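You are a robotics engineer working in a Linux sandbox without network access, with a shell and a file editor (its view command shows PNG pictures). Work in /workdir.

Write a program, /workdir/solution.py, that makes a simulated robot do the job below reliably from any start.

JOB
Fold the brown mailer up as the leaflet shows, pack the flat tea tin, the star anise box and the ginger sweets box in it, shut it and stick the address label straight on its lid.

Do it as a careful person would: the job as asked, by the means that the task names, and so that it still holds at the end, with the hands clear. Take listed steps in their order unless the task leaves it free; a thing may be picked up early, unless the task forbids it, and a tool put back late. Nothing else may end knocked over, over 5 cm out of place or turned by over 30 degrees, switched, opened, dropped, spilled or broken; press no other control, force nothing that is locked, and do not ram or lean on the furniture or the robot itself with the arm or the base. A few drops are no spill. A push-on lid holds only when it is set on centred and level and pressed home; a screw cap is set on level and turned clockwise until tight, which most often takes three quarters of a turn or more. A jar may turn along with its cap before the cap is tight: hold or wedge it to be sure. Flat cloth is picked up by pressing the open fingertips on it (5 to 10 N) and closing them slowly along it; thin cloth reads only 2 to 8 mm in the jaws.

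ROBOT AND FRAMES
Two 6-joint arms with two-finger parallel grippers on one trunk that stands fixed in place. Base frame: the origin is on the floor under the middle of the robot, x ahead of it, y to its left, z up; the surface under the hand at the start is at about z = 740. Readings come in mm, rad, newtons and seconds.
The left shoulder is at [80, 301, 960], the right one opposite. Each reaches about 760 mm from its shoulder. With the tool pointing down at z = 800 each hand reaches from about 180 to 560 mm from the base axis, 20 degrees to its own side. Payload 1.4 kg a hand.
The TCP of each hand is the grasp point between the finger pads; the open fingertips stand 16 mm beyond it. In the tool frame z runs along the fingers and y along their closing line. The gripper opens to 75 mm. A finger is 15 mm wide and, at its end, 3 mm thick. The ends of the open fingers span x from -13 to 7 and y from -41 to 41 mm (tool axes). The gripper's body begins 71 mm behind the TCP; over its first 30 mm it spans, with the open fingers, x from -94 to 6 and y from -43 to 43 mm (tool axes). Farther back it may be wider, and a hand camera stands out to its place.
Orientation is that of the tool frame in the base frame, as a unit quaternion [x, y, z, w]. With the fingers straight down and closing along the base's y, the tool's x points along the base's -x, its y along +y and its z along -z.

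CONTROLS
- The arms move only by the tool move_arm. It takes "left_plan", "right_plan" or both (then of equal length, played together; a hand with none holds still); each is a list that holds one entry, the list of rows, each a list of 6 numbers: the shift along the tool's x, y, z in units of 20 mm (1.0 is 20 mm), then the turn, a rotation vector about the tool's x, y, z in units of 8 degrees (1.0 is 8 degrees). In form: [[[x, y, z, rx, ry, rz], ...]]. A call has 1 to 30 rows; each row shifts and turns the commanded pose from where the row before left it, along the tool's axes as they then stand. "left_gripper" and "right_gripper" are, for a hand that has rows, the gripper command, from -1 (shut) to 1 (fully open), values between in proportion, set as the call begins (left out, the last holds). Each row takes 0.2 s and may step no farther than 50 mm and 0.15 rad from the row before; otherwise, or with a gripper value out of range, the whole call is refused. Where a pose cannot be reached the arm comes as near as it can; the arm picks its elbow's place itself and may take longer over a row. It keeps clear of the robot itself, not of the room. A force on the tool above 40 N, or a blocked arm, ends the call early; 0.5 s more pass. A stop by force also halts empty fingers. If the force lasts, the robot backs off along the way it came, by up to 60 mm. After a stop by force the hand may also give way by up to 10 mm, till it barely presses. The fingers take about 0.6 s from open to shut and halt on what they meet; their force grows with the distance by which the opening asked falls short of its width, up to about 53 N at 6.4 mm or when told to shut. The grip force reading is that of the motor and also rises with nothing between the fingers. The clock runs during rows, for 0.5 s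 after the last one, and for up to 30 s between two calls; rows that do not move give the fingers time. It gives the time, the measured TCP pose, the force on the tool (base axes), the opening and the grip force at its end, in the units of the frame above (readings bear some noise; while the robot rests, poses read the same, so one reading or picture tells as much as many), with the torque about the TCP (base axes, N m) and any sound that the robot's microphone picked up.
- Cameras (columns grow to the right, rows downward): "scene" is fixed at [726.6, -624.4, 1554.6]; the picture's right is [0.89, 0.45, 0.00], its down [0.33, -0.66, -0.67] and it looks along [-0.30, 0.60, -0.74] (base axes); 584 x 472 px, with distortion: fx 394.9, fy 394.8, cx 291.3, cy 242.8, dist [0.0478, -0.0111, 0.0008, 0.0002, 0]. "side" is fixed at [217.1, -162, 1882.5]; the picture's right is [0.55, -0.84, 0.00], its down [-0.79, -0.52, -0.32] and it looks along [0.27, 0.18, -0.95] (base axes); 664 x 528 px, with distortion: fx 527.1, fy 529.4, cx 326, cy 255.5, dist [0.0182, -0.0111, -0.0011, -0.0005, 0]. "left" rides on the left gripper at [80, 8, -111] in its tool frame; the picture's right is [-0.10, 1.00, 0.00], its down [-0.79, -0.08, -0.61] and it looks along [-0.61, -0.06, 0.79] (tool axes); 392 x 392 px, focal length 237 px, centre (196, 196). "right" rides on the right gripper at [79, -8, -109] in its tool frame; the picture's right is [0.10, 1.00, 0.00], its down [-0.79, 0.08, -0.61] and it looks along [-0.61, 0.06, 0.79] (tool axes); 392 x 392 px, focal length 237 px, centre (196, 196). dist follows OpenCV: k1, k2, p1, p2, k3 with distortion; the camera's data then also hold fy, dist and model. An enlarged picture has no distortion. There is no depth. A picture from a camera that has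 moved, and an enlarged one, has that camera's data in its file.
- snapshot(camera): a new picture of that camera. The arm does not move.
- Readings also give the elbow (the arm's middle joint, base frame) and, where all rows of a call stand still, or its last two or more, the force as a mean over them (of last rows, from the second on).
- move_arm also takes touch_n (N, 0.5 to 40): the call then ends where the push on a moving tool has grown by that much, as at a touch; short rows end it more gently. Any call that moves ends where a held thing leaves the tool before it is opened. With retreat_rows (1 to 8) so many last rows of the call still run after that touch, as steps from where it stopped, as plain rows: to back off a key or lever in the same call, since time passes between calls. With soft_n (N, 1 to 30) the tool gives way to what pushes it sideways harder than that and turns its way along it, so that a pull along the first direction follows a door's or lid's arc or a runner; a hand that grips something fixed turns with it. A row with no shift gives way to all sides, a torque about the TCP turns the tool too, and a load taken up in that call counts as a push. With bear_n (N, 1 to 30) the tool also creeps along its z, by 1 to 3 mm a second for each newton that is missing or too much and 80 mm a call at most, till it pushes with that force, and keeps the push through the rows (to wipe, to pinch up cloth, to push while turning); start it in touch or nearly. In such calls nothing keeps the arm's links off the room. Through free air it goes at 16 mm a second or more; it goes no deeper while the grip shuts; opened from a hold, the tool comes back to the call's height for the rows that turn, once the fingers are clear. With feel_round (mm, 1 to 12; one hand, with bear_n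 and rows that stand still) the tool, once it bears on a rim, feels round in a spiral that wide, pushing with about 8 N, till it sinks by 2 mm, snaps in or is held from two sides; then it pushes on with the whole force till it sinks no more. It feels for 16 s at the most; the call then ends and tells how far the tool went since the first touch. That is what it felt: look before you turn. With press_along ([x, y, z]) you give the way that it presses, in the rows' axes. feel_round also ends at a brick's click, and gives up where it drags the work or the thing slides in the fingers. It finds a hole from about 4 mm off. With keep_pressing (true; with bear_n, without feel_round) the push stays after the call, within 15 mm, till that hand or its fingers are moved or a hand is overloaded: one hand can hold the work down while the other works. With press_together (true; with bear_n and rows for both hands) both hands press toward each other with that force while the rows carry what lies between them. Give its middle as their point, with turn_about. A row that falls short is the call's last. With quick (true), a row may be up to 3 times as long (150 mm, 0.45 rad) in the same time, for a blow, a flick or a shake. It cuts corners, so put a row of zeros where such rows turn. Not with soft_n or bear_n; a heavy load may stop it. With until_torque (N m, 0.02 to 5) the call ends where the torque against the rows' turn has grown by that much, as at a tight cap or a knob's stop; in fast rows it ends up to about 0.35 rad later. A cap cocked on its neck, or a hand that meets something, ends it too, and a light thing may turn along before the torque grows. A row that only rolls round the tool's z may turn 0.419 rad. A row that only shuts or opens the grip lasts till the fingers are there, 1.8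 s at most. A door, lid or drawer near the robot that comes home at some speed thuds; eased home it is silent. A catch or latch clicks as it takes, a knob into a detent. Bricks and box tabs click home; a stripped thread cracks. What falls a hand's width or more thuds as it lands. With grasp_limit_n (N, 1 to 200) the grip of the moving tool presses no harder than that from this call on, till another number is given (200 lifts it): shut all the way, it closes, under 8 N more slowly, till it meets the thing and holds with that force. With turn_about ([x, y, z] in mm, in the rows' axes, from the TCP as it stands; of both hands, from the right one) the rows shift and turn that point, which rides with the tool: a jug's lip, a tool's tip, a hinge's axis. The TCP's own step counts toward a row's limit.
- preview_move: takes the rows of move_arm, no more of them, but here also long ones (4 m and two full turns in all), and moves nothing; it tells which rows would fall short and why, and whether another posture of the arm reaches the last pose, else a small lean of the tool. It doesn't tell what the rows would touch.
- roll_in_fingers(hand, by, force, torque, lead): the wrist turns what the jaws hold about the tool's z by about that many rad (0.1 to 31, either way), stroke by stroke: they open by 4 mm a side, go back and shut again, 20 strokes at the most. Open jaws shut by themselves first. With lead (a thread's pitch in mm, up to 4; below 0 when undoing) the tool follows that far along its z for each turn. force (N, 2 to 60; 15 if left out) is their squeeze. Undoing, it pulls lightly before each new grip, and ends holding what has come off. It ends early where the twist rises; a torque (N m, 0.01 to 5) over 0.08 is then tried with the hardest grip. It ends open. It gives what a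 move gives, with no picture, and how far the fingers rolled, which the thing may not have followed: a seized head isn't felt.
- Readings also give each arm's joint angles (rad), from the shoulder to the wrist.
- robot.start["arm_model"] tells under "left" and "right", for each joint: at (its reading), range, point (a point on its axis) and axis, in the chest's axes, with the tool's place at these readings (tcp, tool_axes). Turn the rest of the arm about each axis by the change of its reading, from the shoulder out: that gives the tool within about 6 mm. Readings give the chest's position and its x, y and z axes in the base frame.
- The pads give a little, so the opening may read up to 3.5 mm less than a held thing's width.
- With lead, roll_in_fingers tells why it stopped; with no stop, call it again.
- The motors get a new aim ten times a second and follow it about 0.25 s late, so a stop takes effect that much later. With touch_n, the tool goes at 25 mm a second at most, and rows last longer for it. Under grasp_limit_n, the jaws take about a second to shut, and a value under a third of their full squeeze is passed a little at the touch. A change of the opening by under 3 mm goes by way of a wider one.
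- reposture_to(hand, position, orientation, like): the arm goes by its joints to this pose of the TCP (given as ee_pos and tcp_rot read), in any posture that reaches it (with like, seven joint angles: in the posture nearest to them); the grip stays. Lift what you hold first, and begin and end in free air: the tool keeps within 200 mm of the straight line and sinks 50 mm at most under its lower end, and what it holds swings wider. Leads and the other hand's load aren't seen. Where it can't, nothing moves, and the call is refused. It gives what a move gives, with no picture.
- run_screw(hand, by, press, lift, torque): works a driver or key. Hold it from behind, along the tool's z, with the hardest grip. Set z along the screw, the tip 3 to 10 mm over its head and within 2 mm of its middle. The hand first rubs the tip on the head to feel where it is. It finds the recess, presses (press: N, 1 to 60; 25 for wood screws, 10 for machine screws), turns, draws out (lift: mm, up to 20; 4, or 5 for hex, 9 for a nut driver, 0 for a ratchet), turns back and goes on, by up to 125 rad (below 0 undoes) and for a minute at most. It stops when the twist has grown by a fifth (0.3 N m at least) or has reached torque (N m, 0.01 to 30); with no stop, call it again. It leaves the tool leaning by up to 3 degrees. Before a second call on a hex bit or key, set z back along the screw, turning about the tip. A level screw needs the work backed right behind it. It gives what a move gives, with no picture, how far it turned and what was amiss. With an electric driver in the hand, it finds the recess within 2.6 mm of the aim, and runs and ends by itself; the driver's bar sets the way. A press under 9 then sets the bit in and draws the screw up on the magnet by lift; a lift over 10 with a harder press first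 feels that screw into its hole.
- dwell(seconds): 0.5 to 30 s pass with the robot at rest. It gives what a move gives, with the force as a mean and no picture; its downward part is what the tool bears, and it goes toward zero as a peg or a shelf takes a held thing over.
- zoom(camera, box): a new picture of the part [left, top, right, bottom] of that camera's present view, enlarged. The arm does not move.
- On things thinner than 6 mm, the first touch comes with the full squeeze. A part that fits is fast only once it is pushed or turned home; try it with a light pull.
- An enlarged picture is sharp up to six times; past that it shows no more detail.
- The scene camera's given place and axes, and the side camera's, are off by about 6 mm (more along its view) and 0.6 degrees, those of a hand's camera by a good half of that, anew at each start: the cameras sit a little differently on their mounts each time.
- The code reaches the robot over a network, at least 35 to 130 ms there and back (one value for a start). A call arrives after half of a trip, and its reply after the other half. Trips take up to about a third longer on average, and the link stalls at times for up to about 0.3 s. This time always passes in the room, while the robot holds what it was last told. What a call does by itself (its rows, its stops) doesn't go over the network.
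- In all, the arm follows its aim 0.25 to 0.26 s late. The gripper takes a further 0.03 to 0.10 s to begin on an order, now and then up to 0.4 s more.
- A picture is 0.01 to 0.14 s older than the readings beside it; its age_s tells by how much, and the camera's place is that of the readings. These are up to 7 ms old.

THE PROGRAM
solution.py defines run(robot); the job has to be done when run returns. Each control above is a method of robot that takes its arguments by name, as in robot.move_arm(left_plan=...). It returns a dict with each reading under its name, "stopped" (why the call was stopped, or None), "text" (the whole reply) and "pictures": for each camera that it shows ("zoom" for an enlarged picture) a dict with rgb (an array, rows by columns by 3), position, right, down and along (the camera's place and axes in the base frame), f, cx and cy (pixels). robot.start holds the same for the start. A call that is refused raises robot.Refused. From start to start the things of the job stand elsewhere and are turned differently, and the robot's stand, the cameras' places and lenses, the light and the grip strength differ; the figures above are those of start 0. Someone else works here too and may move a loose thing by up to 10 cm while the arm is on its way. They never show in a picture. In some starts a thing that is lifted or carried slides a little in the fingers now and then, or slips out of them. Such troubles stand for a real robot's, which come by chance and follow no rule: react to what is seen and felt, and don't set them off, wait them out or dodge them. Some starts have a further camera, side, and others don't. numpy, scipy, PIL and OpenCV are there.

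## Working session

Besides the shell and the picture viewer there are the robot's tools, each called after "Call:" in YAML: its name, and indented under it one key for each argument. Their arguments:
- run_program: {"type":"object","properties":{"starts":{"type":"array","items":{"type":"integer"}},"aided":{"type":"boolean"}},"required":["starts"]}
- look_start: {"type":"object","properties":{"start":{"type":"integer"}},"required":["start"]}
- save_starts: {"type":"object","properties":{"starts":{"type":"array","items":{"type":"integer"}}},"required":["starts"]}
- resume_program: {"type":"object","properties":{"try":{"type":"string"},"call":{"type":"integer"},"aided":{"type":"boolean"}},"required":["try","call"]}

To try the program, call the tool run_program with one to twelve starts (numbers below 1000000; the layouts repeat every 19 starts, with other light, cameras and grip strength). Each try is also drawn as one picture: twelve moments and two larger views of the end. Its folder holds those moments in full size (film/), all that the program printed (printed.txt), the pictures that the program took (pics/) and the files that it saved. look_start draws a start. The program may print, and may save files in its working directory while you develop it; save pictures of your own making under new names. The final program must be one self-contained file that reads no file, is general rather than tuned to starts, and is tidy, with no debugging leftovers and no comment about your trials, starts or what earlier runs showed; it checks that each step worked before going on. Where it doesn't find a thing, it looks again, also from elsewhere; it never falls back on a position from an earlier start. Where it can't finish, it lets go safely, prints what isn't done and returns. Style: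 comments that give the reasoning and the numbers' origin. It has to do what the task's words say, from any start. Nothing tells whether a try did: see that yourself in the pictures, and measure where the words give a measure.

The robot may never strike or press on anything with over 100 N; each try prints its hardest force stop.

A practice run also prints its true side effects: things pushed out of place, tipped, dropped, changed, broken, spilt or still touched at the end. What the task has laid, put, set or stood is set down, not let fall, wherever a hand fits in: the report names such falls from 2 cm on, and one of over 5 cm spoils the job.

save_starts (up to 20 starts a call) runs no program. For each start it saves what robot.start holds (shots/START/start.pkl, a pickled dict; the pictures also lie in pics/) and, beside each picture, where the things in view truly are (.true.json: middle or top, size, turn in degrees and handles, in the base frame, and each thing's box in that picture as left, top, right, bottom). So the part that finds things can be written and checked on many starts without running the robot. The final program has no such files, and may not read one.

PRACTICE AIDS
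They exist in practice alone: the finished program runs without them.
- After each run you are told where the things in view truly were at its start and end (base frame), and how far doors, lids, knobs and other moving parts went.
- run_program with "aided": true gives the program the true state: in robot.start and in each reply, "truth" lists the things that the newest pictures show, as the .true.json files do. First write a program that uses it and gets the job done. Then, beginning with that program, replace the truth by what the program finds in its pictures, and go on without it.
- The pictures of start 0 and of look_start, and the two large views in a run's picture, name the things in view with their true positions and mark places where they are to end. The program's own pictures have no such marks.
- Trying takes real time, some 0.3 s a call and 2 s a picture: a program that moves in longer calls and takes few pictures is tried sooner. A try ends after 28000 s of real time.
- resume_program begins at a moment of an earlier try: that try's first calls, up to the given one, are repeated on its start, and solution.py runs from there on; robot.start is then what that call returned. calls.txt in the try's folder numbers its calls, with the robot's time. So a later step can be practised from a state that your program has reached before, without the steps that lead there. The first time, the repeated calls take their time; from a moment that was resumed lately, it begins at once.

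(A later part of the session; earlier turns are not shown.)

```bash
cd /workdir; cat src/65_goods.py src/70_fold.py
```

```text
# ---------------------------------------------------------------- the goods

# The fingers' taper keeps them from the side walls, so the two boxes lie side by side and the tin goes across them.
PACKED = {"ginger sweets box": (29, 0, CARD), "star anise box": (-30, 0, CARD), "flat tea tin": (0, 0, CARD + 16)}


def good_grasp(tilt, cant):
    """Across the width, leaning by tilt toward the camera's side, the lowest fingertip corner 2.5 mm over the base."""
    height = 2.5 + 5 * abs(np.sin(np.radians(tilt))) + 33 * abs(np.sin(np.radians(cant)))
    return pose(height * Z) @ turn(Y, cant) @ hand((0, 0, 0), toward(90, tilt - 90), -Y)


GRASPS, GRASP_COSTS = map(np.array, zip(*[(turn(Z, end) @ good_grasp(tilt, cant), abs(cant) / 3)
                                          for tilt in (-30, -15, 0, 15, 27, 33, 45) for cant in (0, -5, 5) for end in (0, 180)]))


def lengthwise(spot):
    """A good's pose at this spot with its length toward the left arm, which is the easiest to grasp."""
    return level_pose(*spot, heading(spot - ARM_BASE["left"]) + 90)


class Packer(Hands):
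    """The goods lie on the left, so the left hand deals with them."""

    def grasp_costs(self, name, T, slack):
        obstacles = self.obstacles("left")
        obstacles.pop(name, None)
        return strain(self.arms["left"], T @ GRASPS, GOODS[name][0] + slack, obstacles, ["table", "floor"])

    def spot_good(self, name, near, reach):
        """Look for a good with the left hand's camera from where that is. Tells whether it is there."""
        view = self.hand_view("left")
        T, shares = LOOKS[name].seek([view], near[:2, 3] - reach, near[:2, 3] + reach, z=near[2, 3])
        note("found", name, T, shares)
        if shares[0] > 0.35:
            self.things[name] = T @ turn(Z, 180 * (gap(T, near)[1] > 90))
        return shares[0] > 0.35

    def draw_near(self, name):
        """Slide a good within reach under the fingertips. Pressed at its near end, it trails lengthwise."""
        side, T, base = "left", self.things[name], ARM_BASE["left"] + TABLE_Z * Z
        obstacles = [o for other, o in self.obstacles(side).items() if other not in (name, "table")]
        shifts = np.array([d * toward(a) for d in range(40, 241, 40) for a in range(0, 360, 12)])
        track = T[:3, 3] + np.linspace(0.2, 1, 9)[:, None, None] * shifts
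        crowded = np.maximum(58 - np.min([o.distance(track) for o in obstacles], 0), 0)
        costs = ((np.linalg.norm(track[-1] - base, axis=1) - 450) / 60) ** 2 + np.linalg.norm(shifts, axis=1) / 200
        costs += np.mean(crowded ** 2, 0) / 20 + 9 * ~self.on_table(track[-1])
        shift = shifts[min(np.argsort(costs)[:25], key=lambda i: costs[i] + self.grasp_costs(name, lengthwise(track[-1, i]), 18).min())]
        inset = GOODS[name] / 2 - 11
        tip = apply(T, (*np.clip(T[:3, :3].T @ shift, -inset, inset)[:2], GOODS[name][2]))
        pressed = pose(tip - STANCES @ TIP, STANCES)
        ways = np.stack([pose(v) @ pressed for v in (25 * Z, 0 * Z, shift, shift + 25 * Z)], 1)
        way = self.best(side, ways, 0, "reach the " + name, [name, "table"], 2 * STANCES[:, 2] @ unit((0.36, 0, 1)))
        self.travel(side, way[0], opening=0)
        self.go(side, way[1], pressing(side, way[1], -6 * Z), step=6)
        self.go(side, pressing(side, way[2], 3 * unit(shift) - 6 * Z), way[2], way[3], step=10, swing=3)
        self.things[name] = pose(shift) @ T
        self.aim_camera(side, self.things[name][:3, 3])
        self.spot_good(name, pose(shift / 2) @ T, 160)

    def take(self, name, goals):
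        """Grasp a good such that it can be set down at one of these poses. Returns that pose and the grasp."""
        side, width = "left", GOODS[name][0]
        goals = np.array([goal @ turn(Z, end) for goal in goals for end in (0, 180)])
        at_goals = np.array([self.grasp_costs(name, goal, 6) for goal in goals]) + GRASP_COSTS
        self.checked(side, [at_goals.min()], f"set the {name} down")
        for _ in range(7):
            T = self.things[name]
            costs = at_goals + self.grasp_costs(name, T, 18)
            if costs.min() > at_goals.min() + 5:
                self.draw_near(name)
                continue
            i, j = np.unravel_index(costs.argmin(), costs.shape)
            self.travel(side, pose(50 * Z) @ T @ GRASPS[j], opening=75)
            if not self.spot_good(name, T, 110):
                self.survey(side, [name])
            elif max(gap(T, self.things[name])) < 8:
                grasp = self.things[name] @ GRASPS[j]
                self.go(side, pose(25 * Z) @ grasp, grasp, opening=width + 18, step=10)
                self.set_opening(side, 0, grasp_limit_n=30)
                self.go(side, pose(25 * Z) @ grasp, step=10)
                note("gripped", side)
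                if self.holds(name):
                    return goals[i], GRASPS[j]
                self.go(side, pose(50 * Z) @ grasp, opening=75, grasp_limit_n=200)
        raise Trouble(f"the {name} could not be picked up")

    def holds(self, name):
        return -5 < self.arms["left"].opening - GOODS[name][0] < 3

    def transfer(self, name, goals, rise):
        """Take a good to whichever of these poses suits the arm best, coming down on it from rise mm above."""
        side = "left"
        for _ in range(4):
            goal, grasp = self.take(name, goals)
            there = goal @ grasp
            del self.things[name]
            self.go(side, pose(20 * Z) @ self.arms[side].goal)
            self.travel(side, pose(rise * Z) @ there, margin=30)
            if self.holds(name):
                self.go(side, pose(10 * Z) @ there, pose(4 * Z) @ there, pose(-Z) @ there, step=14)
            self.set_opening(side, GOODS[name][0] + 7, grasp_limit_n=200)
            note("set", side)
            self.go(side, pose(rise * Z) @ there)
            if self.spot_good(name, goal, 30):
                return
            self.survey(side, [name])
        raise Trouble(f"the {name} did not get to its place")

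    def pack(self, name):
        self.transfer(name, [self.place @ pose(PACKED[name])], 100 - PACKED[name][2])

    def crowding(self, points):
        """By how many mm the feeder and the leaflet come too near to these points."""
        return sum(max(22 - obstacle(name, T).distance(points).min(), 0) for name, T in self.things.items() if name not in GOODS)

    def slide_plan(self, goal):
        """The places through which the flat blank is slid to a goal, and the points that its edge passes."""
        middle = pose(65 * Y)
        start, end = self.place @ middle, goal @ middle
        fewest = 1 + int(max(np.divide(gap(start, end), (130, 40))))
        plans = []
        for n, x, y, delay in itertools.product(range(fewest, fewest + 3), (-30, 0, 30), (-40, 0, 40, 80), (1, 0.7, 1.4)):
            stops = [pose(blend(start, end, t)[:3, 3] + np.array([x, y, 0]) * (0 < t < 1), blend(start, end, t ** delay)[:3, :3])
                     @ inverse(middle) for t in np.linspace(0, 1, n + 1)]
            legs = list(zip(stops, stops[1:]))
            swept = np.concatenate([apply(blend(*leg, u), BLANK_EDGE[0][::5]) for leg in legs for u in (0.25, 0.5, 0.75, 1)])
            cost = n + np.hypot(x, y) / 100 + sum(max(*np.divide(gap(*leg), (150, 42)), 1) - 1 for leg in legs) * 8
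            plans.append((cost + self.crowding(swept) / 4, stops[1:], swept))
        return min(plans, key=lambda plan: plan[0])[1:]

    def clear_table(self, swept, goal):
        """Set aside the goods that the blank would run into, or that would hinder the hand at the work place."""
        passing, lying = cKDTree(swept), cKDTree(apply(goal, BLANK_EDGE[0]))
        base = ARM_BASE["left"] + TABLE_Z * Z

        def leeway(spots):
            return np.minimum(passing.query(spots)[0] - 62, lying.query(spots)[0] - 100)

        grid = np.array([(x, y, TABLE_Z) for x in range(280, 620, 20) for y in range(380, 700, 20)])
        free = (abs(np.linalg.norm(grid - base, axis=1) - 435) < 125) & (leeway(grid) > 8)
        grid = grid[free & np.all([self.on_table(grid + 45 * toward(a)) for a in range(0, 360, 45)], 0)]
        for name in sorted(GOODS, key=lambda name: np.linalg.norm(self.things[name][:3, 3] - base)):
            if leeway(self.things[name][:3, 3]) < 0 or self.grasp_costs(name, self.things[name], 18).min() > 3:
                apart = cKDTree([self.things[other][:3, 3] for other in GOODS if other != name]).query(grid)[0]
                spots = grid[np.argsort(grid[:, 1] + 0.3 * grid[:, 0] + 20 * np.maximum(108 - apart, 0))[:4]]
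                self.transfer(name, [lengthwise(spot) for spot in spots], 50)

    def lay_out(self):
        """Bring the blank to the work place, far enough out for a hand to get between the slab and its front edge."""
        goal = min((pose((14, y, 0)) @ WORK_PLACE for y in range(-15, 50, 8)), key=lambda T: self.crowding(apply(T, BLANK_EDGE[0])))
        for _ in range(8):
            stops, swept = self.slide_plan(goal)
            self.clear_table(swept, goal)
            if max(np.divide(gap(self.place, goal), (9, 4))) < 1:
                return
            for stop in stops:
                self.drag(stop)
                if max(np.divide(gap(self.place, stop), (30, 12))) > 1:
                    break
        raise Trouble("the blank did not slide to the work place")


# ---------------------------------------------------------------- folding the tray

class Folder(Packer):
    def tipped(self, panel, angles):
        """The state in which a panel next to the floor stays flat on the table and all the rest rises."""
        angles = {**self.angles, **angles}
        return self.place @ inverse(folded(angles)[panel]), angles

    def lift_wing(self, side):
        s, wing = SIGN[side], side + " wing"
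        for overtravel in (10, 12, 8, 14, 10, 12):
            self.hold(OTHER[side], "lid", [(-s * x, 195) for x in (0, 25, 50)], force=16)
            way_in, before = self.pry_wing(side, s, overtravel), self.place
            self.look({wing: 12})
            if self.angles[wing] > 7.5:
                way_in = self.place @ inverse(before) @ way_in
                self.travel(side, way_in[0], opening=0)
                self.go(side, *way_in[1:], step=7)
                return
        raise Trouble("no edge of the blank came off the table")

    def start_front(self, side):
        s, wing = SIGN[side], side + " wing"
        sag = {wing: self.angles[wing] + 5, "lid": 3, "back": 6}
        states = [self.bent()] + [self.tipped("front", {**sag, "front": a}) for a in range(0, 56, 5)]
        states[1:1] = [self.bent(**{name: (a + self.angles.get(name, 0)) / 2 for name, a in sag.items()})]
        self.hold(OTHER[side], "front", [(s * 30, -80)], states)
        self.sweep(side, [(s * x, 197) for x in (134, 128, 122, 116)], states, (1.5, 1.8), back_to=4, start=self.arms[side].goal)
        self.place, self.angles = self.tipped("front", {"front": 15})

    def fold_back(self, side):
        s, flat = SIGN[side], self.place @ folded(self.angles)["front"]
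        spots = [(s * 62, 256)]
        self.approach(side, self.stroke(side, 3 * spots, [(flat, {**self.angles, "back": a}) for a in (12, 20, 30)])[0])
        note("under", side)
        self.let_go(OTHER[side])
        self.place = flat
        self.look({"front": 21}, stay=side)
        self.push_back(side, 105, start=self.arms[side].goal)

    def push_back(self, side, end, start=None):
        s, rest = SIGN[side], self.angles["back"]
        states = [self.bent(back=max(rest, 12))] + [self.bent(back=a, lid=8) for a in np.linspace(rest + 12, end, 10)]
        panel, spot = ("floor", (-s * 40, -10)) if end < 120 else (OTHER[side] + " wall", (-s * 135, -25))
        if end > 100:
            self.hold(OTHER[side], panel, [spot], states, force=18, lean=45)
        spots = [(s * 62, np.interp(angles["back"], (106, 135), (256, 140))) for _, angles in states]
        self.crease(side, "back", spots, states, (1.5, 2.4 if end < 120 else 8), start=start)

    def push_front(self, side, end):
        s = SIGN[side]
        states = [self.bent(front=a) for a in np.linspace(self.angles["front"], end, 8)]
        panel, spot, x = ("floor", (-s * 25, -10), 68) if end < 120 else (OTHER[side] + " wall", (-s * 102, 25), -5)
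        self.hold(OTHER[side], panel, [spot], states, force=20, lean=45)
        self.crease(side, "front", [(s * x, -118 if end < 120 else -112)], states, (6, 8) if end < 120 else (2, 12))

    def crease(self, side, name, spots, states, push, start=None):
        end = states[-1][1][name]
        self.farthest[name] = max(self.farthest.get(name, 0), end if end > 120 else end - 14)
        rest = min(springs_back_to(self.farthest[name]), end)
        back_to = sum(angles[name] < rest - 6 for _, angles in states[1:])
        self.sweep(side, spots, states, push, back_to, wait=CREEP * (end > 120), start=start)
        self.look({name: rest})

    def push_ear(self, side, wall, end):
        s, t, ear = SIGN[side], 1 if wall == "back" else -1, f"{side} {wall} ear"
        gives = 9 * (wall == "back")
        states = [self.bent()] + [self.bent(**{ear: a, wall: self.angles[wall] + gives * np.cos(np.radians(a + 30))})
                                  for a in np.linspace(self.angles.get(ear, 0) + 10, end, 11)]
        self.crease(side, ear, [(s * 134, t * 86)], states, (2.5, 3.3))

    def grip_front(self, side, xs=(45,), places=()):
        """Pinch the front wall upright, with room to carry the box through these places."""
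        self.let_go(side)
        places = [self.place, *places]
        choices = [(x, a, s) for x in xs for a in range(-40, 51, 5) for s in (1, -1)]
        grasps = [pose((SIGN[side] * x, -59.1, 36)) @ turn(Y, SIGN[side] * a) @ hand((0, 0, 0), -Z, s * X) for x, a, s in choices]
        T = self.best(side, [[place @ G for place in places] for G in grasps], 4, "hold the front wall", ["front"],
                      [((a - 45) / 14) ** 2 for _, a, _ in choices], [(place, {**self.angles, "front": 90}) for place in places])[0]
        outward = pose(-35 * np.cos(np.radians(self.angles["front"])) * self.place[:3, 1])
        self.travel(side, pose(55 * Z) @ outward @ T, opening=44)
        self.go(side, outward @ T, T, step=12)
        self.set_opening(side, 0)
        self.holding[side] = 22, [50 * Z - 20 * T[:3, 2]]
        self.look({"front": 90})

    def grip_ears(self, side):
        """Pinch both ears of one side and draw them down to the floor, which stands the front and the back upright."""
        self.let_go(side)
        ways = [[self.place @ pose((SIGN[side] * 90, 32, z)) @ turn(X, lean) @ hand((0, 0, 0), -Z, -Y) for z in (88, 28)]
                for lean in (38, 45, 50)]
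        above, T = self.best(side, ways, 30, "hold the ears", (side + " front ear", side + " back ear"))
        self.travel(side, above, opening=30)
        for _ in range(1):
            self.go(side, T, opening=30, step=12)
            self.set_opening(side, 0, grasp_limit_n=15)
            self.go(side, pressing(side, pose(-9 * Z) @ T, -7 * Z), step=4)
            note("drawn", side)
        self.set_opening(side, 0, grasp_limit_n=200)
        self.holding[side] = 22, [50 * Z]
        self.look({"front": 91, "back": 91})

    def fold_ears(self, side):
        """Turn one side's ears in. Then tilt the box onto that side, which bends its wall up off the table."""
        s = SIGN[side]
        tilts = [WORK_PLACE @ pose(-1.2 * s * a * X) @ turn(Y, s * a, (s * 93.3, 0, 0)) for a in (0, 20, 40, 20, 0)]
        self.park(side)
        self.grip_front(OTHER[side], (30, 45), tilts)
        for wall in ("back", "front"):
            self.push_ear(side, wall, 138)
        self.carry(OTHER[side], [pose(6 * Z) @ self.place, pose(6 * Z) @ WORK_PLACE, *tilts[1:]], {side + " wall": 14})

    def raise_side(self, side):
        s, wall, rim, liner = SIGN[side], side + " wall", side + " rim", side + " liner"
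        states = [self.bent(**{wall: a}) for a in np.linspace(self.angles[wall], 92, 7)]
        self.crease(side, wall, [(s * 222, -10)], states, (1.5, 2.2))

    def roll(self, side, opening, leans):
        """Stand a side wall up and turn its liner inward with one of the open fingers. Returns the poses of the stages.

        leans gives, for each turn of the liner against the wall, how far the hand leans outward.
        """
        s, wall, rim, liner = SIGN[side], side + " wall", side + " rim", side + " liner"
        rest, curl = self.angles[wall], self.angles.get(rim, 0) + self.angles.get(liner, 0)
        lean = np.interp(curl, list(leans), list(leans.values()))
        stages = [(w, curl, max(lean + (90 - w) / 4, 90 - w - curl)) for w in (rest - 5, (rest + 90) / 2, 90)]
        stages += [(90, a, out) for a, out in leans.items() if a > curl + 5]
        states = [self.bent(**{wall: w, rim: 0.6 * a, liner: 0.4 * a}) for w, a, _ in stages]
        frames = [folded(angles)[liner] for _, angles in states]
        # While the wall is low, the liner's edge rests on the finger's tapering back and the tip stands off.
        tips = [pose(apply(F, (s * 211, 0, -0.45 * max(105 - w - a - out, 0)))) @ turn(Y, s * out)
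                for F, (w, a, out) in zip(frames, stages)]
        choices = [(y, lean, flip) for y in (-16, -6, 4) for lean in (18, 25, 32, 39) for flip in (1, -1)]
        ways = [[self.place @ T @ pose((s * opening / 2, y, 0)) @ turn(X, lean) @ hand((0, 0, 0), -Z, flip * Y) for T in tips]
                for y, lean, flip in choices]
        way = self.best(side, ways, opening, "roll the liner over", (wall, rim, liner), [abs(c[0]) / 30 for c in choices], states)
        self.travel(side, way[0] @ pose(-20 * Z), opening=opening)
        self.go(side, *way[:3], step=8, swing=4)
        for T, F in zip(way[3:], frames[3:]):
            self.go(side, pressing(side, T, 6 * (self.place @ F)[:3, 2]), step=8, swing=4)
            note("roll", side)
        return way

    def roll_liner(self, side):
        s = SIGN[side]
        upright = self.roll(side, 60, {20: 42, 50: 33, 70: 28, 90: 22, 108: 12, 122: 0})[-1][:3, :3]

        def astride(opening, z):
            return pose(apply(self.place, (s * (95 - opening / 2), -6, z)) - upright @ TIP, upright)

        self.heard = ""
        for opening, z in ((43, 50), (34, 42), (25, 34), (19, 27), (14, 21), (0, 16)):
            self.go(side, pressing(side, astride(max(opening, 9), z), -5 * Z), opening=opening, step=4, grasp_limit_n=15)
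            note("roll", side)
            if opening == 25 and VARIANT % 2:
                self.call("dwell", seconds=CREEP)
        for squeeze in (10, 15, 20, 25):
            if self.heard.count("click") >= 2:
                break
            self.go(side, astride(16, 18), opening=16)
            self.go(side, astride(12, 30))
            self.go(side, astride(9, 30), opening=0, grasp_limit_n=squeeze)
            note("roll", side)
            self.go(side, pressing(side, astride(9, 20), -squeeze * Z), step=3)
            note("wiped", side)
        else:
            raise Trouble(f"the {side} liner's tabs did not click into their slots")
        self.go(side, astride(9, 20), opening=24, grasp_limit_n=200)
        self.holding[side] = 22, [65 * Z]
        self.look({f"{side} {name}": 90 for name in ("wall", "rim", "liner", "front ear", "back ear")})

    def carry(self, side, places, expected):
        """Take the box through these places by the wall that this hand pinches."""
        self.go(side, *(places @ inverse(self.place) @ self.arms[side].goal), step=12, swing=5)
        self.place = places[-1]
        self.look(expected)

    def shift(self, side, goal):
        self.carry(side, [pose(6 * Z) @ self.place, pose(6 * Z) @ goal, goal], {})
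```

```bash
cd /workdir; cat src/75_lid.py src/78_label.py src/80_job.py exp/a.py
```

```text
# ---------------------------------------------------------------- shutting the lid

class Closer(Folder):
    def push_wing(self, side, end):
        wing = side + " wing"
        states = [self.bent()] + [self.bent(**{wing: a, "lid": self.angles["lid"] + 7 * np.cos(np.radians(a))})
                                  for a in np.linspace(self.angles.get(wing, 0) + 10, end, 11)]
        self.crease(side, wing, [(SIGN[side] * 132, 188)], states, (3.5, 4.5))

    def bend_flap(self, side):
        """Pinch the flap and turn it forward as far as the wrist goes, bearing down so that the box stays put."""
        s, rest = SIGN[side], self.angles.get("flap", 0)
        stages = [(rest, 42), *((a, 0) for a in np.linspace(rest, 76, 7)), (60, 0), (42, 0), (42, 42)]
        states = [self.bent(flap=a) for a, _ in stages]
        ways = [[self.place @ folded(angles)["flap"] @ hand((s * 35, 282, CARD / 2), toward(-90 - s * lean), flip * X) @ pose(-back * Z)
                 for (_, angles), (_, back) in zip(states, stages)] for lean in range(25, 61, 7) for flip in (1, -1)]
        way = self.best(side, ways, 10, "bend the flap", ["flap"], states=states)
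        self.travel(side, way[0], opening=40)
        self.go(side, way[1], step=12)
        self.set_opening(side, 0)
        self.go(side, *(pressing(side, T, -5 * Z) for T in way[1:8]), step=8, swing=5)
        note("swept", side)
        self.call("dwell", seconds=CREEP)
        self.go(side, *way[8:10], step=10)
        self.set_opening(side, 30)
        self.go(side, way[10])
        self.look({"flap": 40})

    def tuck(self, side):
        """Catch the flap and the lid as a wedge between the fingertips, lower it into the box and press the lid shut."""
        s, lid, rest = SIGN[side], self.angles["lid"], self.angles["flap"]

        def on_flap(a):
            return np.array([0, 242.8, CARD / 2]) + spin(0, np.radians(a)) @ (0, np.interp(a, (90, 126), (51, 47)), -CARD / 2)

        # Each stage: the angles of lid and flap, the opening, the hand's tilt off the lid and its outer fingertip.
        catch = [(lid, max(a, rest), 62, 0, on_flap(a) - 62 * Z) for a in (rest - 14, 60, 85, 107, 124)]
        catch += [(lid, 126, opening, tilt, on_flap(126) - spin(0, np.radians(-tilt)) @ Z * opening) for opening, tilt in ((50, 10), (42, 20))]
        lower = [(a, *catch[-1][1:]) for a in (20, 36, 52, 68)]
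        on_lid = catch[-1][4] * (1, 1, 0)
        release = [(a, 110, opening, dip + a - 90, on_lid) for a, opening, dip in ((70, 45, 58), (72, 51, 68), (74, 58, 76), (77, 68, 80))]
        stages = catch + lower + release + [(a, 180 - a, 68, a - 10, on_lid) for a in (84, 90)]
        states = [self.bent(lid=a, flap=b) for a, b, *_ in stages]
        choices = [(lean, flip) for lean in (10, 20, 30, 40) for flip in (1, -1)]
        ways = [[self.place @ folded(angles)["lid"] @ pose(tip) @ turn(X, -tilt) @ hand((0, 0, opening / 2), toward(-90 - s * lean), flip * X)
                 for (_, angles), (_, _, opening, tilt, tip) in zip(states, stages)] for lean, flip in choices]
        way = self.best(side, ways, [stage[2] for stage in stages], "tuck the flap in", ("flap", "lid"), [c[0] / 40 for c in choices], states)
        self.travel(side, way[0], opening=62)
        for k, (T, stage, (_, angles)) in list(enumerate(zip(way, stages, states)))[1:]:
            frame = self.place @ folded(angles)["lid"]
            push = -4 * Z if k < len(catch) else 4 * frame[:3, 2] - np.interp(stage[0], (20, 60), (5, 0)) * frame[:3, 1]
            aim = pressing(side, T, push)
            self.go(side, aim, opening=stage[2], step=8, swing=5) or self.go(side, aim, opening=stage[2])
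            note("swept" if k in (4, 6, 8, 10, 12, 14) else "lid", side)
        for force in (8, 14):
            self.go(side, pressing(side, way[-1], -force * Z), step=4)
            note("lid", side)
        self.call("dwell", seconds=CREEP)
        self.go(side, way[-1], pose(70 * Z) @ way[-1])
        self.look({"lid": 90, "flap": 90})


# ---------------------------------------------------------------- the label

# Where the leaflet's view from above has it.
LABEL_ON_LID = pose((20, 0, 70.5))
# The jaws pinch the end that juts out of the feeder. That end stays straight, and the paper bends 18 mm farther on.
LABEL_PINCH, LABEL_BEND = -33.0, -15.0


def label_pinch(tilt, skew, flip):
    """The hand's pose in the frame of a label that lies flat but for its pinched end."""
    return turn(X, -tilt, LABEL_BEND * Y) @ hand(LABEL_PINCH * Y, toward(90 + skew), flip * X)


def label_raised(slope):
    """The shift of the pinched end when the label stands on its far edge at this slope."""
    return pose((LABEL_SIZE[1] / 2 - LABEL_BEND) * (Y + toward(-90, slope)))


class Labeller(Closer):
    def spot_label(self, side, near, reach):
        """Look at the label's place from close by. Returns its pose there, or None."""
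        spot = near[:3, 3] + 215 * Z + 95 * unit((ARM_BASE[side] - near[:3, 3]) * (1, 1, 0))
        yaw = heading(near[:3, 0])
        T, shares = LOOKS["feeder"].seek([self.watch(side, near[:3, 3], spot)], near[:2, 3] - reach, near[:2, 3] + reach,
                                         (yaw - 60, yaw + 60), near[2, 3] - LABEL_ON_FEEDER[2, 3])
        note("found", "feeder", T, shares)
        return T @ LABEL_ON_FEEDER if shares[0] > 0.5 else None

    def take_label(self):
        """Peel the label off the feeder. Returns the hand's pose in its frame for laying it."""
        side, goal = "right", self.place @ LABEL_ON_LID
        for _ in range(4):
            label = self.spot_label(side, self.things["feeder"] @ LABEL_ON_FEEDER, 110)
            if label is None:
                self.survey(side, ["feeder"])
                continue
            self.things["feeder"] = label @ inverse(LABEL_ON_FEEDER)
            # The lower finger goes under the jutting end and raises it to the hand's tilt; only then do the jaws shut.
            openings = (32, 32, 24, 8, 0, 0, 0, 0)

            def way(take, lay, *grasp):
                T, upper = label_pinch(take, *grasp), toward(90, 90 - take)
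                tip = apply(T, TIP)
                lower = [(0, -57, -7), (0, -33, -7), tip - 5 * Z, tip, tip + Z]
                poses = [label @ pose(at + opening / 2 * upper - tip) @ T for at, opening in zip(lower, openings)]
                # It hangs 7 degrees steeper than the jaws.
                laying = [goal @ shift @ label_pinch(lay, *grasp) for shift in (pose(25 * Z) @ label_raised(lay + 7), np.eye(4))]
                return poses + [label @ pose((0, 22, 75)) @ T] + laying

            choices = list(itertools.product((40, 48, 56, 64), (22, 31, 40), range(-24, 57, 8), (1, -1)))
            poses = self.best(side, [way(*choice) for choice in choices], openings, "take the label", ["lid", "feeder"],
                              [(skew / 60) ** 2 + (take - lay) / 80 for take, lay, skew, _ in choices])
            self.travel(side, poses[0], opening=openings[0], margin=25)
            for T, opening in zip(poses[1:5], openings[1:]):
                self.go(side, T, opening=opening, step=7)
                note("label", side)
            self.go(side, *(pose(z * Z + z * z / 250 * label[:3, 1]) @ poses[4] for z in (10, 25, 45)), poses[5], step=6)
            note("label", side)
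            return inverse(goal) @ poses[-1]
        raise Trouble("the label did not come off the feeder")

    def lay_label(self, pinch):
        """Set the label's far edge on the lid, lower the rest, and let go while the other hand pins it."""
        side, goal = "right", self.place @ LABEL_ON_LID
        slope = np.degrees(np.arccos(abs(pinch[2, 1]))) + 7
        self.travel(side, goal @ pose(25 * Z) @ label_raised(slope) @ pinch, margin=40)
        note("label", side)
        self.go(side, *(goal @ label_raised(a) @ pinch for a in np.linspace(slope, 1, 6)), step=6)
        note("label", side)
        self.dab(OTHER[side], goal, [(0, 32), (0, 12), (0, -6)])
        self.go(side, goal @ pose(-4 * Y) @ pinch, opening=9)
        self.go(side, goal @ pose((0, -20, -4)) @ pinch, goal @ pose((0, -45, 5)) @ pinch, step=6)
        self.park(side)
        self.dab(OTHER[side], goal, [(x, y) for y in (-22, -38, 0, 20, 38) for x in (0, -21, 21)])
        self.park(OTHER[side])

    def dab(self, side, frame, spots):
        """Press on these spots one after another, and stay on the last. Wiping would drag the box along."""
        if side in self.holding:
            T = self.arms[side].pose
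            self.go(side, T, pose(8 * Z) @ T)
        else:
            pressed = pose(apply(frame, (*spots[0], 0)) - STANCES @ TIP, STANCES)
            last = frame[:3, :2] @ np.subtract(spots[-1], spots[0])
            above, T, _ = self.best(side, np.stack([pose(v) @ pressed for v in (25 * Z, 0 * Z, last)], 1), 0,
                                    "press the label", ["lid"], 3 * STANCES[:, 2, 2])
            self.travel(side, above, opening=0)
        path = []
        for spot in spots:
            T = pose(apply(frame, (*spot, 0)) - T[:3, :3] @ TIP, T[:3, :3])
            path += [pose(7 * Z) @ T, T, *3 * [pressing(side, T, -7 * Z)], T, pose(7 * Z) @ T]
        self.go(side, *path[:-2], step=22)
        self.holding[side] = 0, [0 * Z, 30 * Z]


# ---------------------------------------------------------------- the job

class Job(Labeller):
    def get_bearings(self):
        self.park("right", "left")
        self.find_blank()
        for side, s in SIGN.items():
            # While the table is unknown the hand stays high and near the body.
            self.calibrate(side, PERCH[side] + (30, -150, -110), PERCH[side] + (210, 150, -10), 3)
            self.survey(side, list(GOODS) if side == "left" else ["feeder", "leaflet"])
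            self.park(side)
        for side in SIDES:
            middle = (self.place[:3, 3] + WORK_PLACE[:3, 3]) / 2
            self.calibrate(side, middle + (-220, -220, 45), middle + (220, 220, 160), 10)
            self.park(side)
        self.look()

    def raise_walls(self):
        self.lift_wing("left")
        self.start_front("left")
        self.fold_back("left")
        self.push_front("left", 105)
        self.push_front("left", 149)
        self.push_back("left", 149)

    def turn_ears_in(self):
        self.fold_ears("right")
        self.fold_ears("left")

    def fold_left(self):
        self.raise_side("left")
        self.push_back("left", 94)
        self.roll_liner("left")

    def fold_right(self):
        self.set_opening("left", 0)
        self.park("right")
        # The right hand has to get in low between the feeder and the box.
        feeder, lane = obstacle("feeder", self.things["feeder"]), [(x, -20, 10) for x in (240, 280, 320)]
        places = [pose((x, y, 0)) @ WORK_PLACE @ turn(Z, a) for x in (-20, 0, 20) for y in (0, 20, 40, 60) for a in (0, -8, -16)]
        self.shift("left", min(places, key=lambda T: sum(gap(T, WORK_PLACE)) + 3 * max(50 - feeder.distance(apply(T, lane)).min(), 0)))
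        self.raise_side("right")
        self.roll_liner("right")
        self.park("right")
        self.shift("left", WORK_PLACE)
        self.park("left")
        self.look()

    def pack_goods(self):
        for name in PACKED:
            self.pack(name)
        self.look()

    def shut(self):
        for side in ("right", "left"):
            self.grip_front(OTHER[side], (30, 45))
            self.push_wing(side, 138)
            self.park(OTHER[side])
        self.look()
        self.bend_flap("right")
        self.tuck("left")

    def stick_label(self):
        self.lay_label(self.take_label())
        self.look()
class J(Aided,Job): pass
STEPS='get_bearings lay_out raise_walls turn_ears_in fold_left fold_right pack_goods shut stick_label'.split()
def run(robot):
    out=sys.stdout; sys.stdout=open('log.txt','w',buffering=1); t0=time.time()
    try: go(robot)
    except Exception: print(traceback.format_exc()[-900:])
    sys.stdout=out; L=open('log.txt').read().split('\n'); print('\n'.join(L[:1]+L[-4:]),'real %.0f cpu %.0f'%(time.time()-t0,time.process_time()))
def go(robot,first=None,last='stick_label'):
    rig=begin(robot,J); QUIET.update(['under','path','lag','pry','push','up','set','lid','drawn','fixed'])
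    global VARIANT,CREEP; VARIANT=int(rig.tag[-4:])//2; CREEP=(8.0,20.0)[VARIANT//2%2]
    print('tag',rig.tag,'hold',VARIANT%2,'creep',CREEP)
    for s in STEPS[STEPS.index(first or getattr(rig,'next',STEPS[0])):STEPS.index(last)+1]:
        try: getattr(rig,s)()
        except Trouble as e: print('TROUBLE',s,e,[f.name for f in traceback.extract_tb(e.__traceback__)][2:]); break
        if s=='get_bearings' and rig.tag.endswith('2630'): friction(rig)
        rig.next=(STEPS+[None])[STEPS.index(s)+1]; mark(rig,s)
    mark(rig,'end')
def friction(rig):
    side='left'; a=rig.arms[side]
    def where(name):
        rig.robot.snapshot(camera='scene'); t=rig.robot.things[name]; return rig.offset@level_pose(*t['centre'][:2],740,t['yaw'])
    for name,dip,roll,op,F,d in (('star anise box',80,0,0,6,-20),('star anise box',46,0,0,6,-20),('star anise box',46,0,0,4,20),('star anise box',46,0,20,6,-20),('star anise box',80,0,20,6,30),
           ('ginger sweets box',46,0,0,12,-20),('ginger sweets box',46,0,20,6,-20),('ginger sweets box',46,90,0,8,-20),('ginger sweets box',50,0,20,12,-20)):
        T=where(name); hd=heading(T[:3,3]-ARM_BASE[side]); u=toward(hd); P=aimed(T[:3,3]+16*Z-(14*u if 'ging' in name else 0),hd,dip,0)@turn(Z,180+roll,TIP)
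        if a.joints(P)[1]<1: print('unreachable',name,dip,roll); continue
        rig.travel(side,pose(25*Z)@P,opening=op); rig.go(side,P,pressing(side,P,-F*Z),step=6); t0=apply(a.pose,TIP)
        Q=pose(d*u)@P; rig.go(side,pressing(side,Q,np.sign(d)*F/2*u-F*Z),step=5); t1=apply(a.pose,TIP); f=a.force
        rig.go(side,Q,pose(25*Z)@Q); print('FRIC',name[:4],dip,roll,op,F,d,'tip',t1-t0,t1[2].round(1),'F',f,'good',(where(name)-T)[:2,3])
        rig.things[name]=where(name)
```

```bash
cd /workdir; cat exp/dev.py lib.py mk.sh
```

```text
# ======== development harness
import sys,traceback,pickle,time,os,glob,io,itertools
np.set_printoptions(suppress=True,precision=1,linewidth=200)
NAMES={'front wall':'front','back wall':'back','lid':'lid','tuck flap':'flap'}
for s_ in('left','right'): NAMES.update({s_+' outer wall':s_+' wall',s_+' wall top':s_+' rim',s_+' inner wall':s_+' liner',s_+' lid wing':s_+' wing',s_+' front ear':s_+' front ear',s_+' back ear':s_+' back ear'})
DRY=False; VARIANT=0; RIG=None; QUIET=set(); PEEK=set(); ANG={}
class Spy:
    """logs calls; keeps the last truth"""
    def __init__(s,robot): s._r=robot; s.start=robot.start; s.Refused=robot.Refused; s.last=robot.start; s.n=0; s.t=robot.start.get('time',0); s.hook=None; s.seen=[]; s.things={t['name']:t for t in robot.start.get('truth',[])}
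    def __getattr__(s,name):
        def f(**kw):
            if s.hook: s.hook()
            r=getattr(s._r,name)(**kw); s.n+=1
            s.seen=r.get('truth',[]); s.things.update({t['name']:t for t in s.seen})
            if 'left_ee_pos' in r and name not in('snapshot','zoom'):
                s.last=r; s.t=r['time']; ANG.update(truth(RIG)[1])
                ex=[l for l in r['text'].split('\n') if l and not l.startswith(('left_','right_','chest','time','stops so far')) and 'joints allow' not in l]
                if ex: print(f'  #{s.n}',' | '.join(ex).replace(' (the readings are from after the stop); the commanded pose is now the measured one','')[:200])
            return r
        return f
def truth(rig):
    ang={};B=None
    for t in rig.robot.last.get('truth',[]):
        if t['name']=='brown mailer': B=t
        elif t['name'][13:] in NAMES: ang[NAMES[t['name'][13:]]]=t['now']
    return B,ang
def thing(rig,name): return next((t for t in rig.robot.last.get('truth',[]) if name in t['name']),None)
def true_place(rig):
    t,ang=truth(rig); F=folded(ang)
    if t is None: return inverse(rig.offset)@rig.place
    P=[(np.zeros(2),t['centre'][:2])]
    for u in rig.robot.last['truth']:
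        n=NAMES.get(u['name'][13:])
        if n:
            p=PANELS[n][0]; ok=True
            while p!='floor': ok&=p in ang; p=PANELS[p][0]
            if ok: P.append((apply(F[n],(*PANELS[n][1],1.4))[:2]+(apply(F[n],[0,{'ear':94.3*(-1 if 'front' in n else 1),'ing':184.3}.get(n[-3:],0),0])-apply(F[n],[0,0,0]))[:2],u['pivot'][:2]))
    a=np.array([p[0] for p in P]);b=np.array([p[1] for p in P])
    r=least_squares(lambda x:np.r_[(apply(level_pose(x[0],x[1],0,x[2]),np.c_[a,0*a[:,0]])[:,:2]-b).ravel(),wrap(x[2]-t['yaw'])],[*t['centre'][:2],t['yaw']])
    return level_pose(r.x[0],r.x[1],740,r.x[2])
def short(n): return ''.join(w[0].upper() for w in n.split()[:-1])+n.split()[-1]
def fmt(v): return ','.join('%.0f'%x for x in v)
TOLD={}
def tell(rig,label='',side=None,full=False):
    if DRY or rig.place is None: return
    t,ang=truth(rig); s=f'#{rig.robot.n} {label}:'
    if t:
        b=f" box {fmt(t['centre'])} y{t['yaw']:.0f}"+(f" tilt{t['tilt']}" if t['tilt'] else '')
        if full or b.replace('742','741')!=TOLD.get('box'): s+=b
        TOLD['box']=b.replace('742','741')
    for n,a in sorted(ANG.items()):
        if abs(a-(0 if full else TOLD.get(n,0)))>=1: s+=f' {short(n)}={a:.0f}'; TOLD[n]=a
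    for h in ([side] if isinstance(side,str) else side or []):
        a=rig.arms[h]; B=inverse(rig.place)
        s+=f' |{h[0]} tip {fmt(apply(B@a.pose,TIP))} err {fmt(apply(B@a.pose,TIP)-apply(B@a.goal,TIP))} F {fmt(B[:3,:3]@a.force)}'+(f' op {a.opening}' if a.opening else '')
    print(s)
def stance(T):
    z=T[:3,2]; hd=heading(z); dip=np.degrees(np.arcsin(-z[2])); A=aimed((0,0,0),hd,dip)
    return '%.0f/%.0f/%.0f'%(hd,dip,np.degrees(np.arctan2(T[:3,0]@A[:3,1],T[:3,0]@A[:3,0])))
def note(label,*a):
    if label in PEEK and not DRY: peek(RIG)
    if label in QUIET: return
    if label=='path': print('   ',' '.join(k for k,_ in itertools.groupby(map(stance,a[0]))),*([] if max(a[3])<3 else ['WHY',why(a[1],a[0][np.argmax(a[3])],RIG.obstacles(a[1],*a[2][np.argmax(a[3])]),*a[4:])]))
    elif label=='views': dump(RIG,a[0],a[1])
    elif label=='learn': RIG.__dict__.setdefault('learnt',[]).append('%s%.0f/%.1f'%(a[0][0],*a[1]))
    elif label=='found':
        t=RIG.robot.things.get({'feeder':'address label','leaflet':'mailer leaflet'}.get(a[0],a[0])); T=inverse(RIG.offset)@a[1]; e=np.r_[(T@(LEAFLET_SHEET if a[0]=='leaflet' else np.eye(4)))[:2,3],heading(T[:3,0])]
        if t: e-=[*t['centre'][:2],t['yaw']]; e[2]=wrap(e[2],LOOKS[a[0]].period)
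        print('    found',a[0][:6],'err' if t else 'at',fmt(e),'sh',fmt(a[2]*100))
    elif label=='plan':
        if max(a[2])>1.5: print('   ',a[0][0],a[1],'cost max %.1f at %d, mean %.1f'%(max(a[2]),np.argmax(a[2]),np.mean(a[2])))
    elif len(a)==1 and isinstance(a[0],(str,tuple)) and (a[0] in SIDES or a[0]==SIDES): tell(RIG,label,a[0])
    else: print('   ',label,*a)
def zoom_at(rig,name,P,rad):
    v=rig.fixed[name]; u=v.project(P); w=v.K[0,0]*rad/np.linalg.norm(P-v.camera[:3,3]); H,W=v.shape
    return rig.robot.zoom(camera=name,box=[float(np.clip(x,0,m)) for x,m in zip([u[0]-w*1.24,u[1]-w,u[0]+w*1.24,u[1]+w],[W,H,W,H])])
def peek(rig,p=(0,20,70),rad=200,cams=('scene',)):
    for c in cams: zoom_at(rig,c,apply(rig.place,p),rad)
def key(r): return '%.1f_%s_%s'%(r['time'],'_'.join('%.0f'%x for x in r['left_ee_pos']),'_'.join('%.0f'%x for x in r['right_ee_pos']))
def freeze(o):
    if isinstance(o,dict): return {k:freeze(v) for k,v in o.items()}
    if isinstance(o,(list,tuple)): return type(o)(map(freeze,o))
    if type(o).__name__ in('Arm','View','Prism'): return {'__c':type(o).__name__,**freeze({k:v for k,v in o.__dict__.items() if k not in('rgb','tones')})}
    return o
def thaw(o):
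    if isinstance(o,dict):
        d={k:thaw(v) for k,v in o.items()}
        if '__c' not in d: return d
        c=globals()[d.pop('__c')]; x=c.__new__(c); x.__dict__.update(d); return x
    if isinstance(o,(list,tuple)): return type(o)(map(thaw,o))
    return o
def begin(robot,cls):
    global RIG
    spy=Spy(robot); RIG=rig=cls(spy); rig.resumed=False; rig.tag=time.strftime('%d%H%M')+'-%04d'%(abs(int(np.sum(robot.start['pictures']['scene']['position'])*10))%10000 if 'scene' in robot.start.get('pictures',{}) else 0)
    if robot.start.get('time',1)>0:
        r=robot.start; want=np.r_[r['time']*3,r['left_ee_pos'],r['right_ee_pos']]
        fs=glob.glob('/workdir/state/%d.*.pkl'%(r['time']-.45))+glob.glob('/workdir/state/%d.*.pkl'%(r['time']+.45))
        fs=sorted(fs or glob.glob('/workdir/state/*.pkl'),key=os.path.getmtime)[::-1]
        d=[np.abs(np.array([float(x) for x in os.path.basename(f)[:-4].split('_')])*[3,1,1,1,1,1,1]-want).max() for f in fs]
        n,st=pickle.load(open(fs[int(np.argmin(d))],'rb')); spy.n=n
        if min(d)>1: print('resumed at call',n,'time',r['time'],'mismatch %.1f'%min(d))
        st=thaw(st); ANG.update(st.pop('ANG')); TOLD.update(ANG); st.pop('last_reply'); rig.__dict__.update(st); rig.resumed=True
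    done=set()
    def hook(force=False):
        k=key(spy.last)
        if DRY or spy.last is robot.start or (k in done and not force): return
        done.add(k)
        st=freeze({k:v for k,v in rig.__dict__.items() if k not in('robot','heard')})
        st['last_reply']={k:v for k,v in spy.last.items() if k!='text'}; st['ANG']=ANG; pickle.dump((spy.n,st),open(f'/workdir/state/{k}.pkl','wb'))
    spy.hook=hook
    return rig
def mark(rig,label='mark'):
    rig.call('dwell',seconds=0.5); rig.robot.hook(); tell(rig,'== '+label+' t=%.0f'%rig.robot.t,full=label=='end')
def aimed(tip,hd,dip,roll=0): return hand(tip,toward(hd,-dip),toward(hd,90-dip))@turn(Z,roll,TIP)
LOOKN=[0]
def dump(rig,kind,views,**more):
    if DRY: return
    os.makedirs('/workdir/looks',exist_ok=True)
    vs=[{'K':v.K,'camera':v.camera,'given':v.given,'png':cv2.imencode('.png',np.clip(v.rgb*.8,0,255).astype(np.uint8))[1],'mask':np.packbits(np.isnan(v.tones[...,0]))} for v in views]
    pickle.dump({'views':vs,'table':rig.table_seen,'things':rig.things,**more},open(f'/workdir/looks/{rig.tag}_{rig.robot.n:04d}_{kind}.pkl','wb'))
def undump(f):
    d=pickle.load(open(f,'rb')); V=[]
    for s in d['views']:
        v=View.__new__(View); v.K,v.camera,v.given=s['K'],s['camera'],s['given']; v.rgb=cv2.imdecode(s['png'],1).astype(np.float32)/.8
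        v.size=np.array(v.rgb.shape[1::-1]); v.tones=tones(cv2.GaussianBlur(v.rgb,(0,0),.7)); v.tones[np.unpackbits(s['mask'])[:v.rgb.size//3].reshape(v.rgb.shape[:2])>0]=np.nan; V.append(v)
    d['views']=V; return d
class Aided:
    offset=np.eye(4)
    def find_blank(self):
        super().find_blank(); t=self.robot.things['brown mailer']; self.robot.last['truth']=list(self.robot.things.values())
        self.offset=self.place@inverse(true_place(self)); print('offset',fmt((self.place-true_place(self))[:2,3]),'%.1f'%heading(self.offset[:3,0]))
    def look(self,expected={},slid=5,stay=None):
        self.angles={**self.angles,**expected}
        for h in SIDES:
            if h not in self.holding and h!=stay: self.park(h)
        if DRY: return
        views=[]; seen={}; prior=self.place,dict(self.angles)
        for c in [*SIDES,*self.fixed]:
            views.append(self.hand_view(c) if c in SIDES else self.fixed_view(c,apply(self.place,(0,50,60)),290))
            seen.update({t['name']:t for t in self.robot.seen})
        self.robot.last['truth']=list({**{t['name']:t for t in self.robot.last['truth']},**seen}.values())
        t,ang=truth(self); ANG.update(ang); self.angles.update({**ANG,**expected,**ang}); self.place=self.offset@true_place(self); tell(self,'look')
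        dump(self,'look',views,prior=prior,expected=expected,slid=slid,place=self.place,angles=dict(self.angles),fresh=list(ang),tilt=t and t['tilt'],holding=list(self.holding),who=sys._getframe(1).f_code.co_name)
def why(side,T,obstacles,opening=0):
    m,r=arm_balls(side,T,opening); s=f'{stance(T)} room {joints_for(side,T)[1]:.0f}'
    for n,o in obstacles.items():
        c=o.distance(m)-r; i=np.argmin(np.where(c<0,c,c/ELBOW_ROOM))
        if c[i]<0.5*ELBOW_ROOM[i]: s+=f' | {n} {c[i]:.0f}@'+(fmt(HAND_BALLS[i,[0,2]]) if i<len(HAND_BALLS) else f'arm{i-len(HAND_BALLS)}')
    return s
import glob
exec(''.join(open(f).read() for f in sorted(glob.glob('/workdir/src/[0-8]*.py'))+['/workdir/exp/dev.py']))
def state_at(run,c):
    r,s=run.split(':'); run=glob.glob(f'/workdir/runs/{int(r):03d}_start{s}')[0]
    t=[float(l.split()[1]) for l in open(run+'/calls.txt') if l.split()[0]==str(c)][0]
    fs=[f for f in glob.glob('/workdir/state/*.pkl') if abs(float(os.path.basename(f).split('_')[0])-t)<0.45 and pickle.load(open(f,'rb'))[0]==int(c)]
    return thaw(pickle.load(open(max(fs,key=os.path.getmtime),'rb'))[1])
def picture(f):
    import json
    d=json.load(open(f[:-4]+'.json')); d['rgb']=cv2.imread(f)[...,::-1]; return d
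#!/bin/sh
cd /workdir; cat src/[0-8]*.py exp/dev.py "$@" > solution.py && python3 -m py_compile solution.py
```

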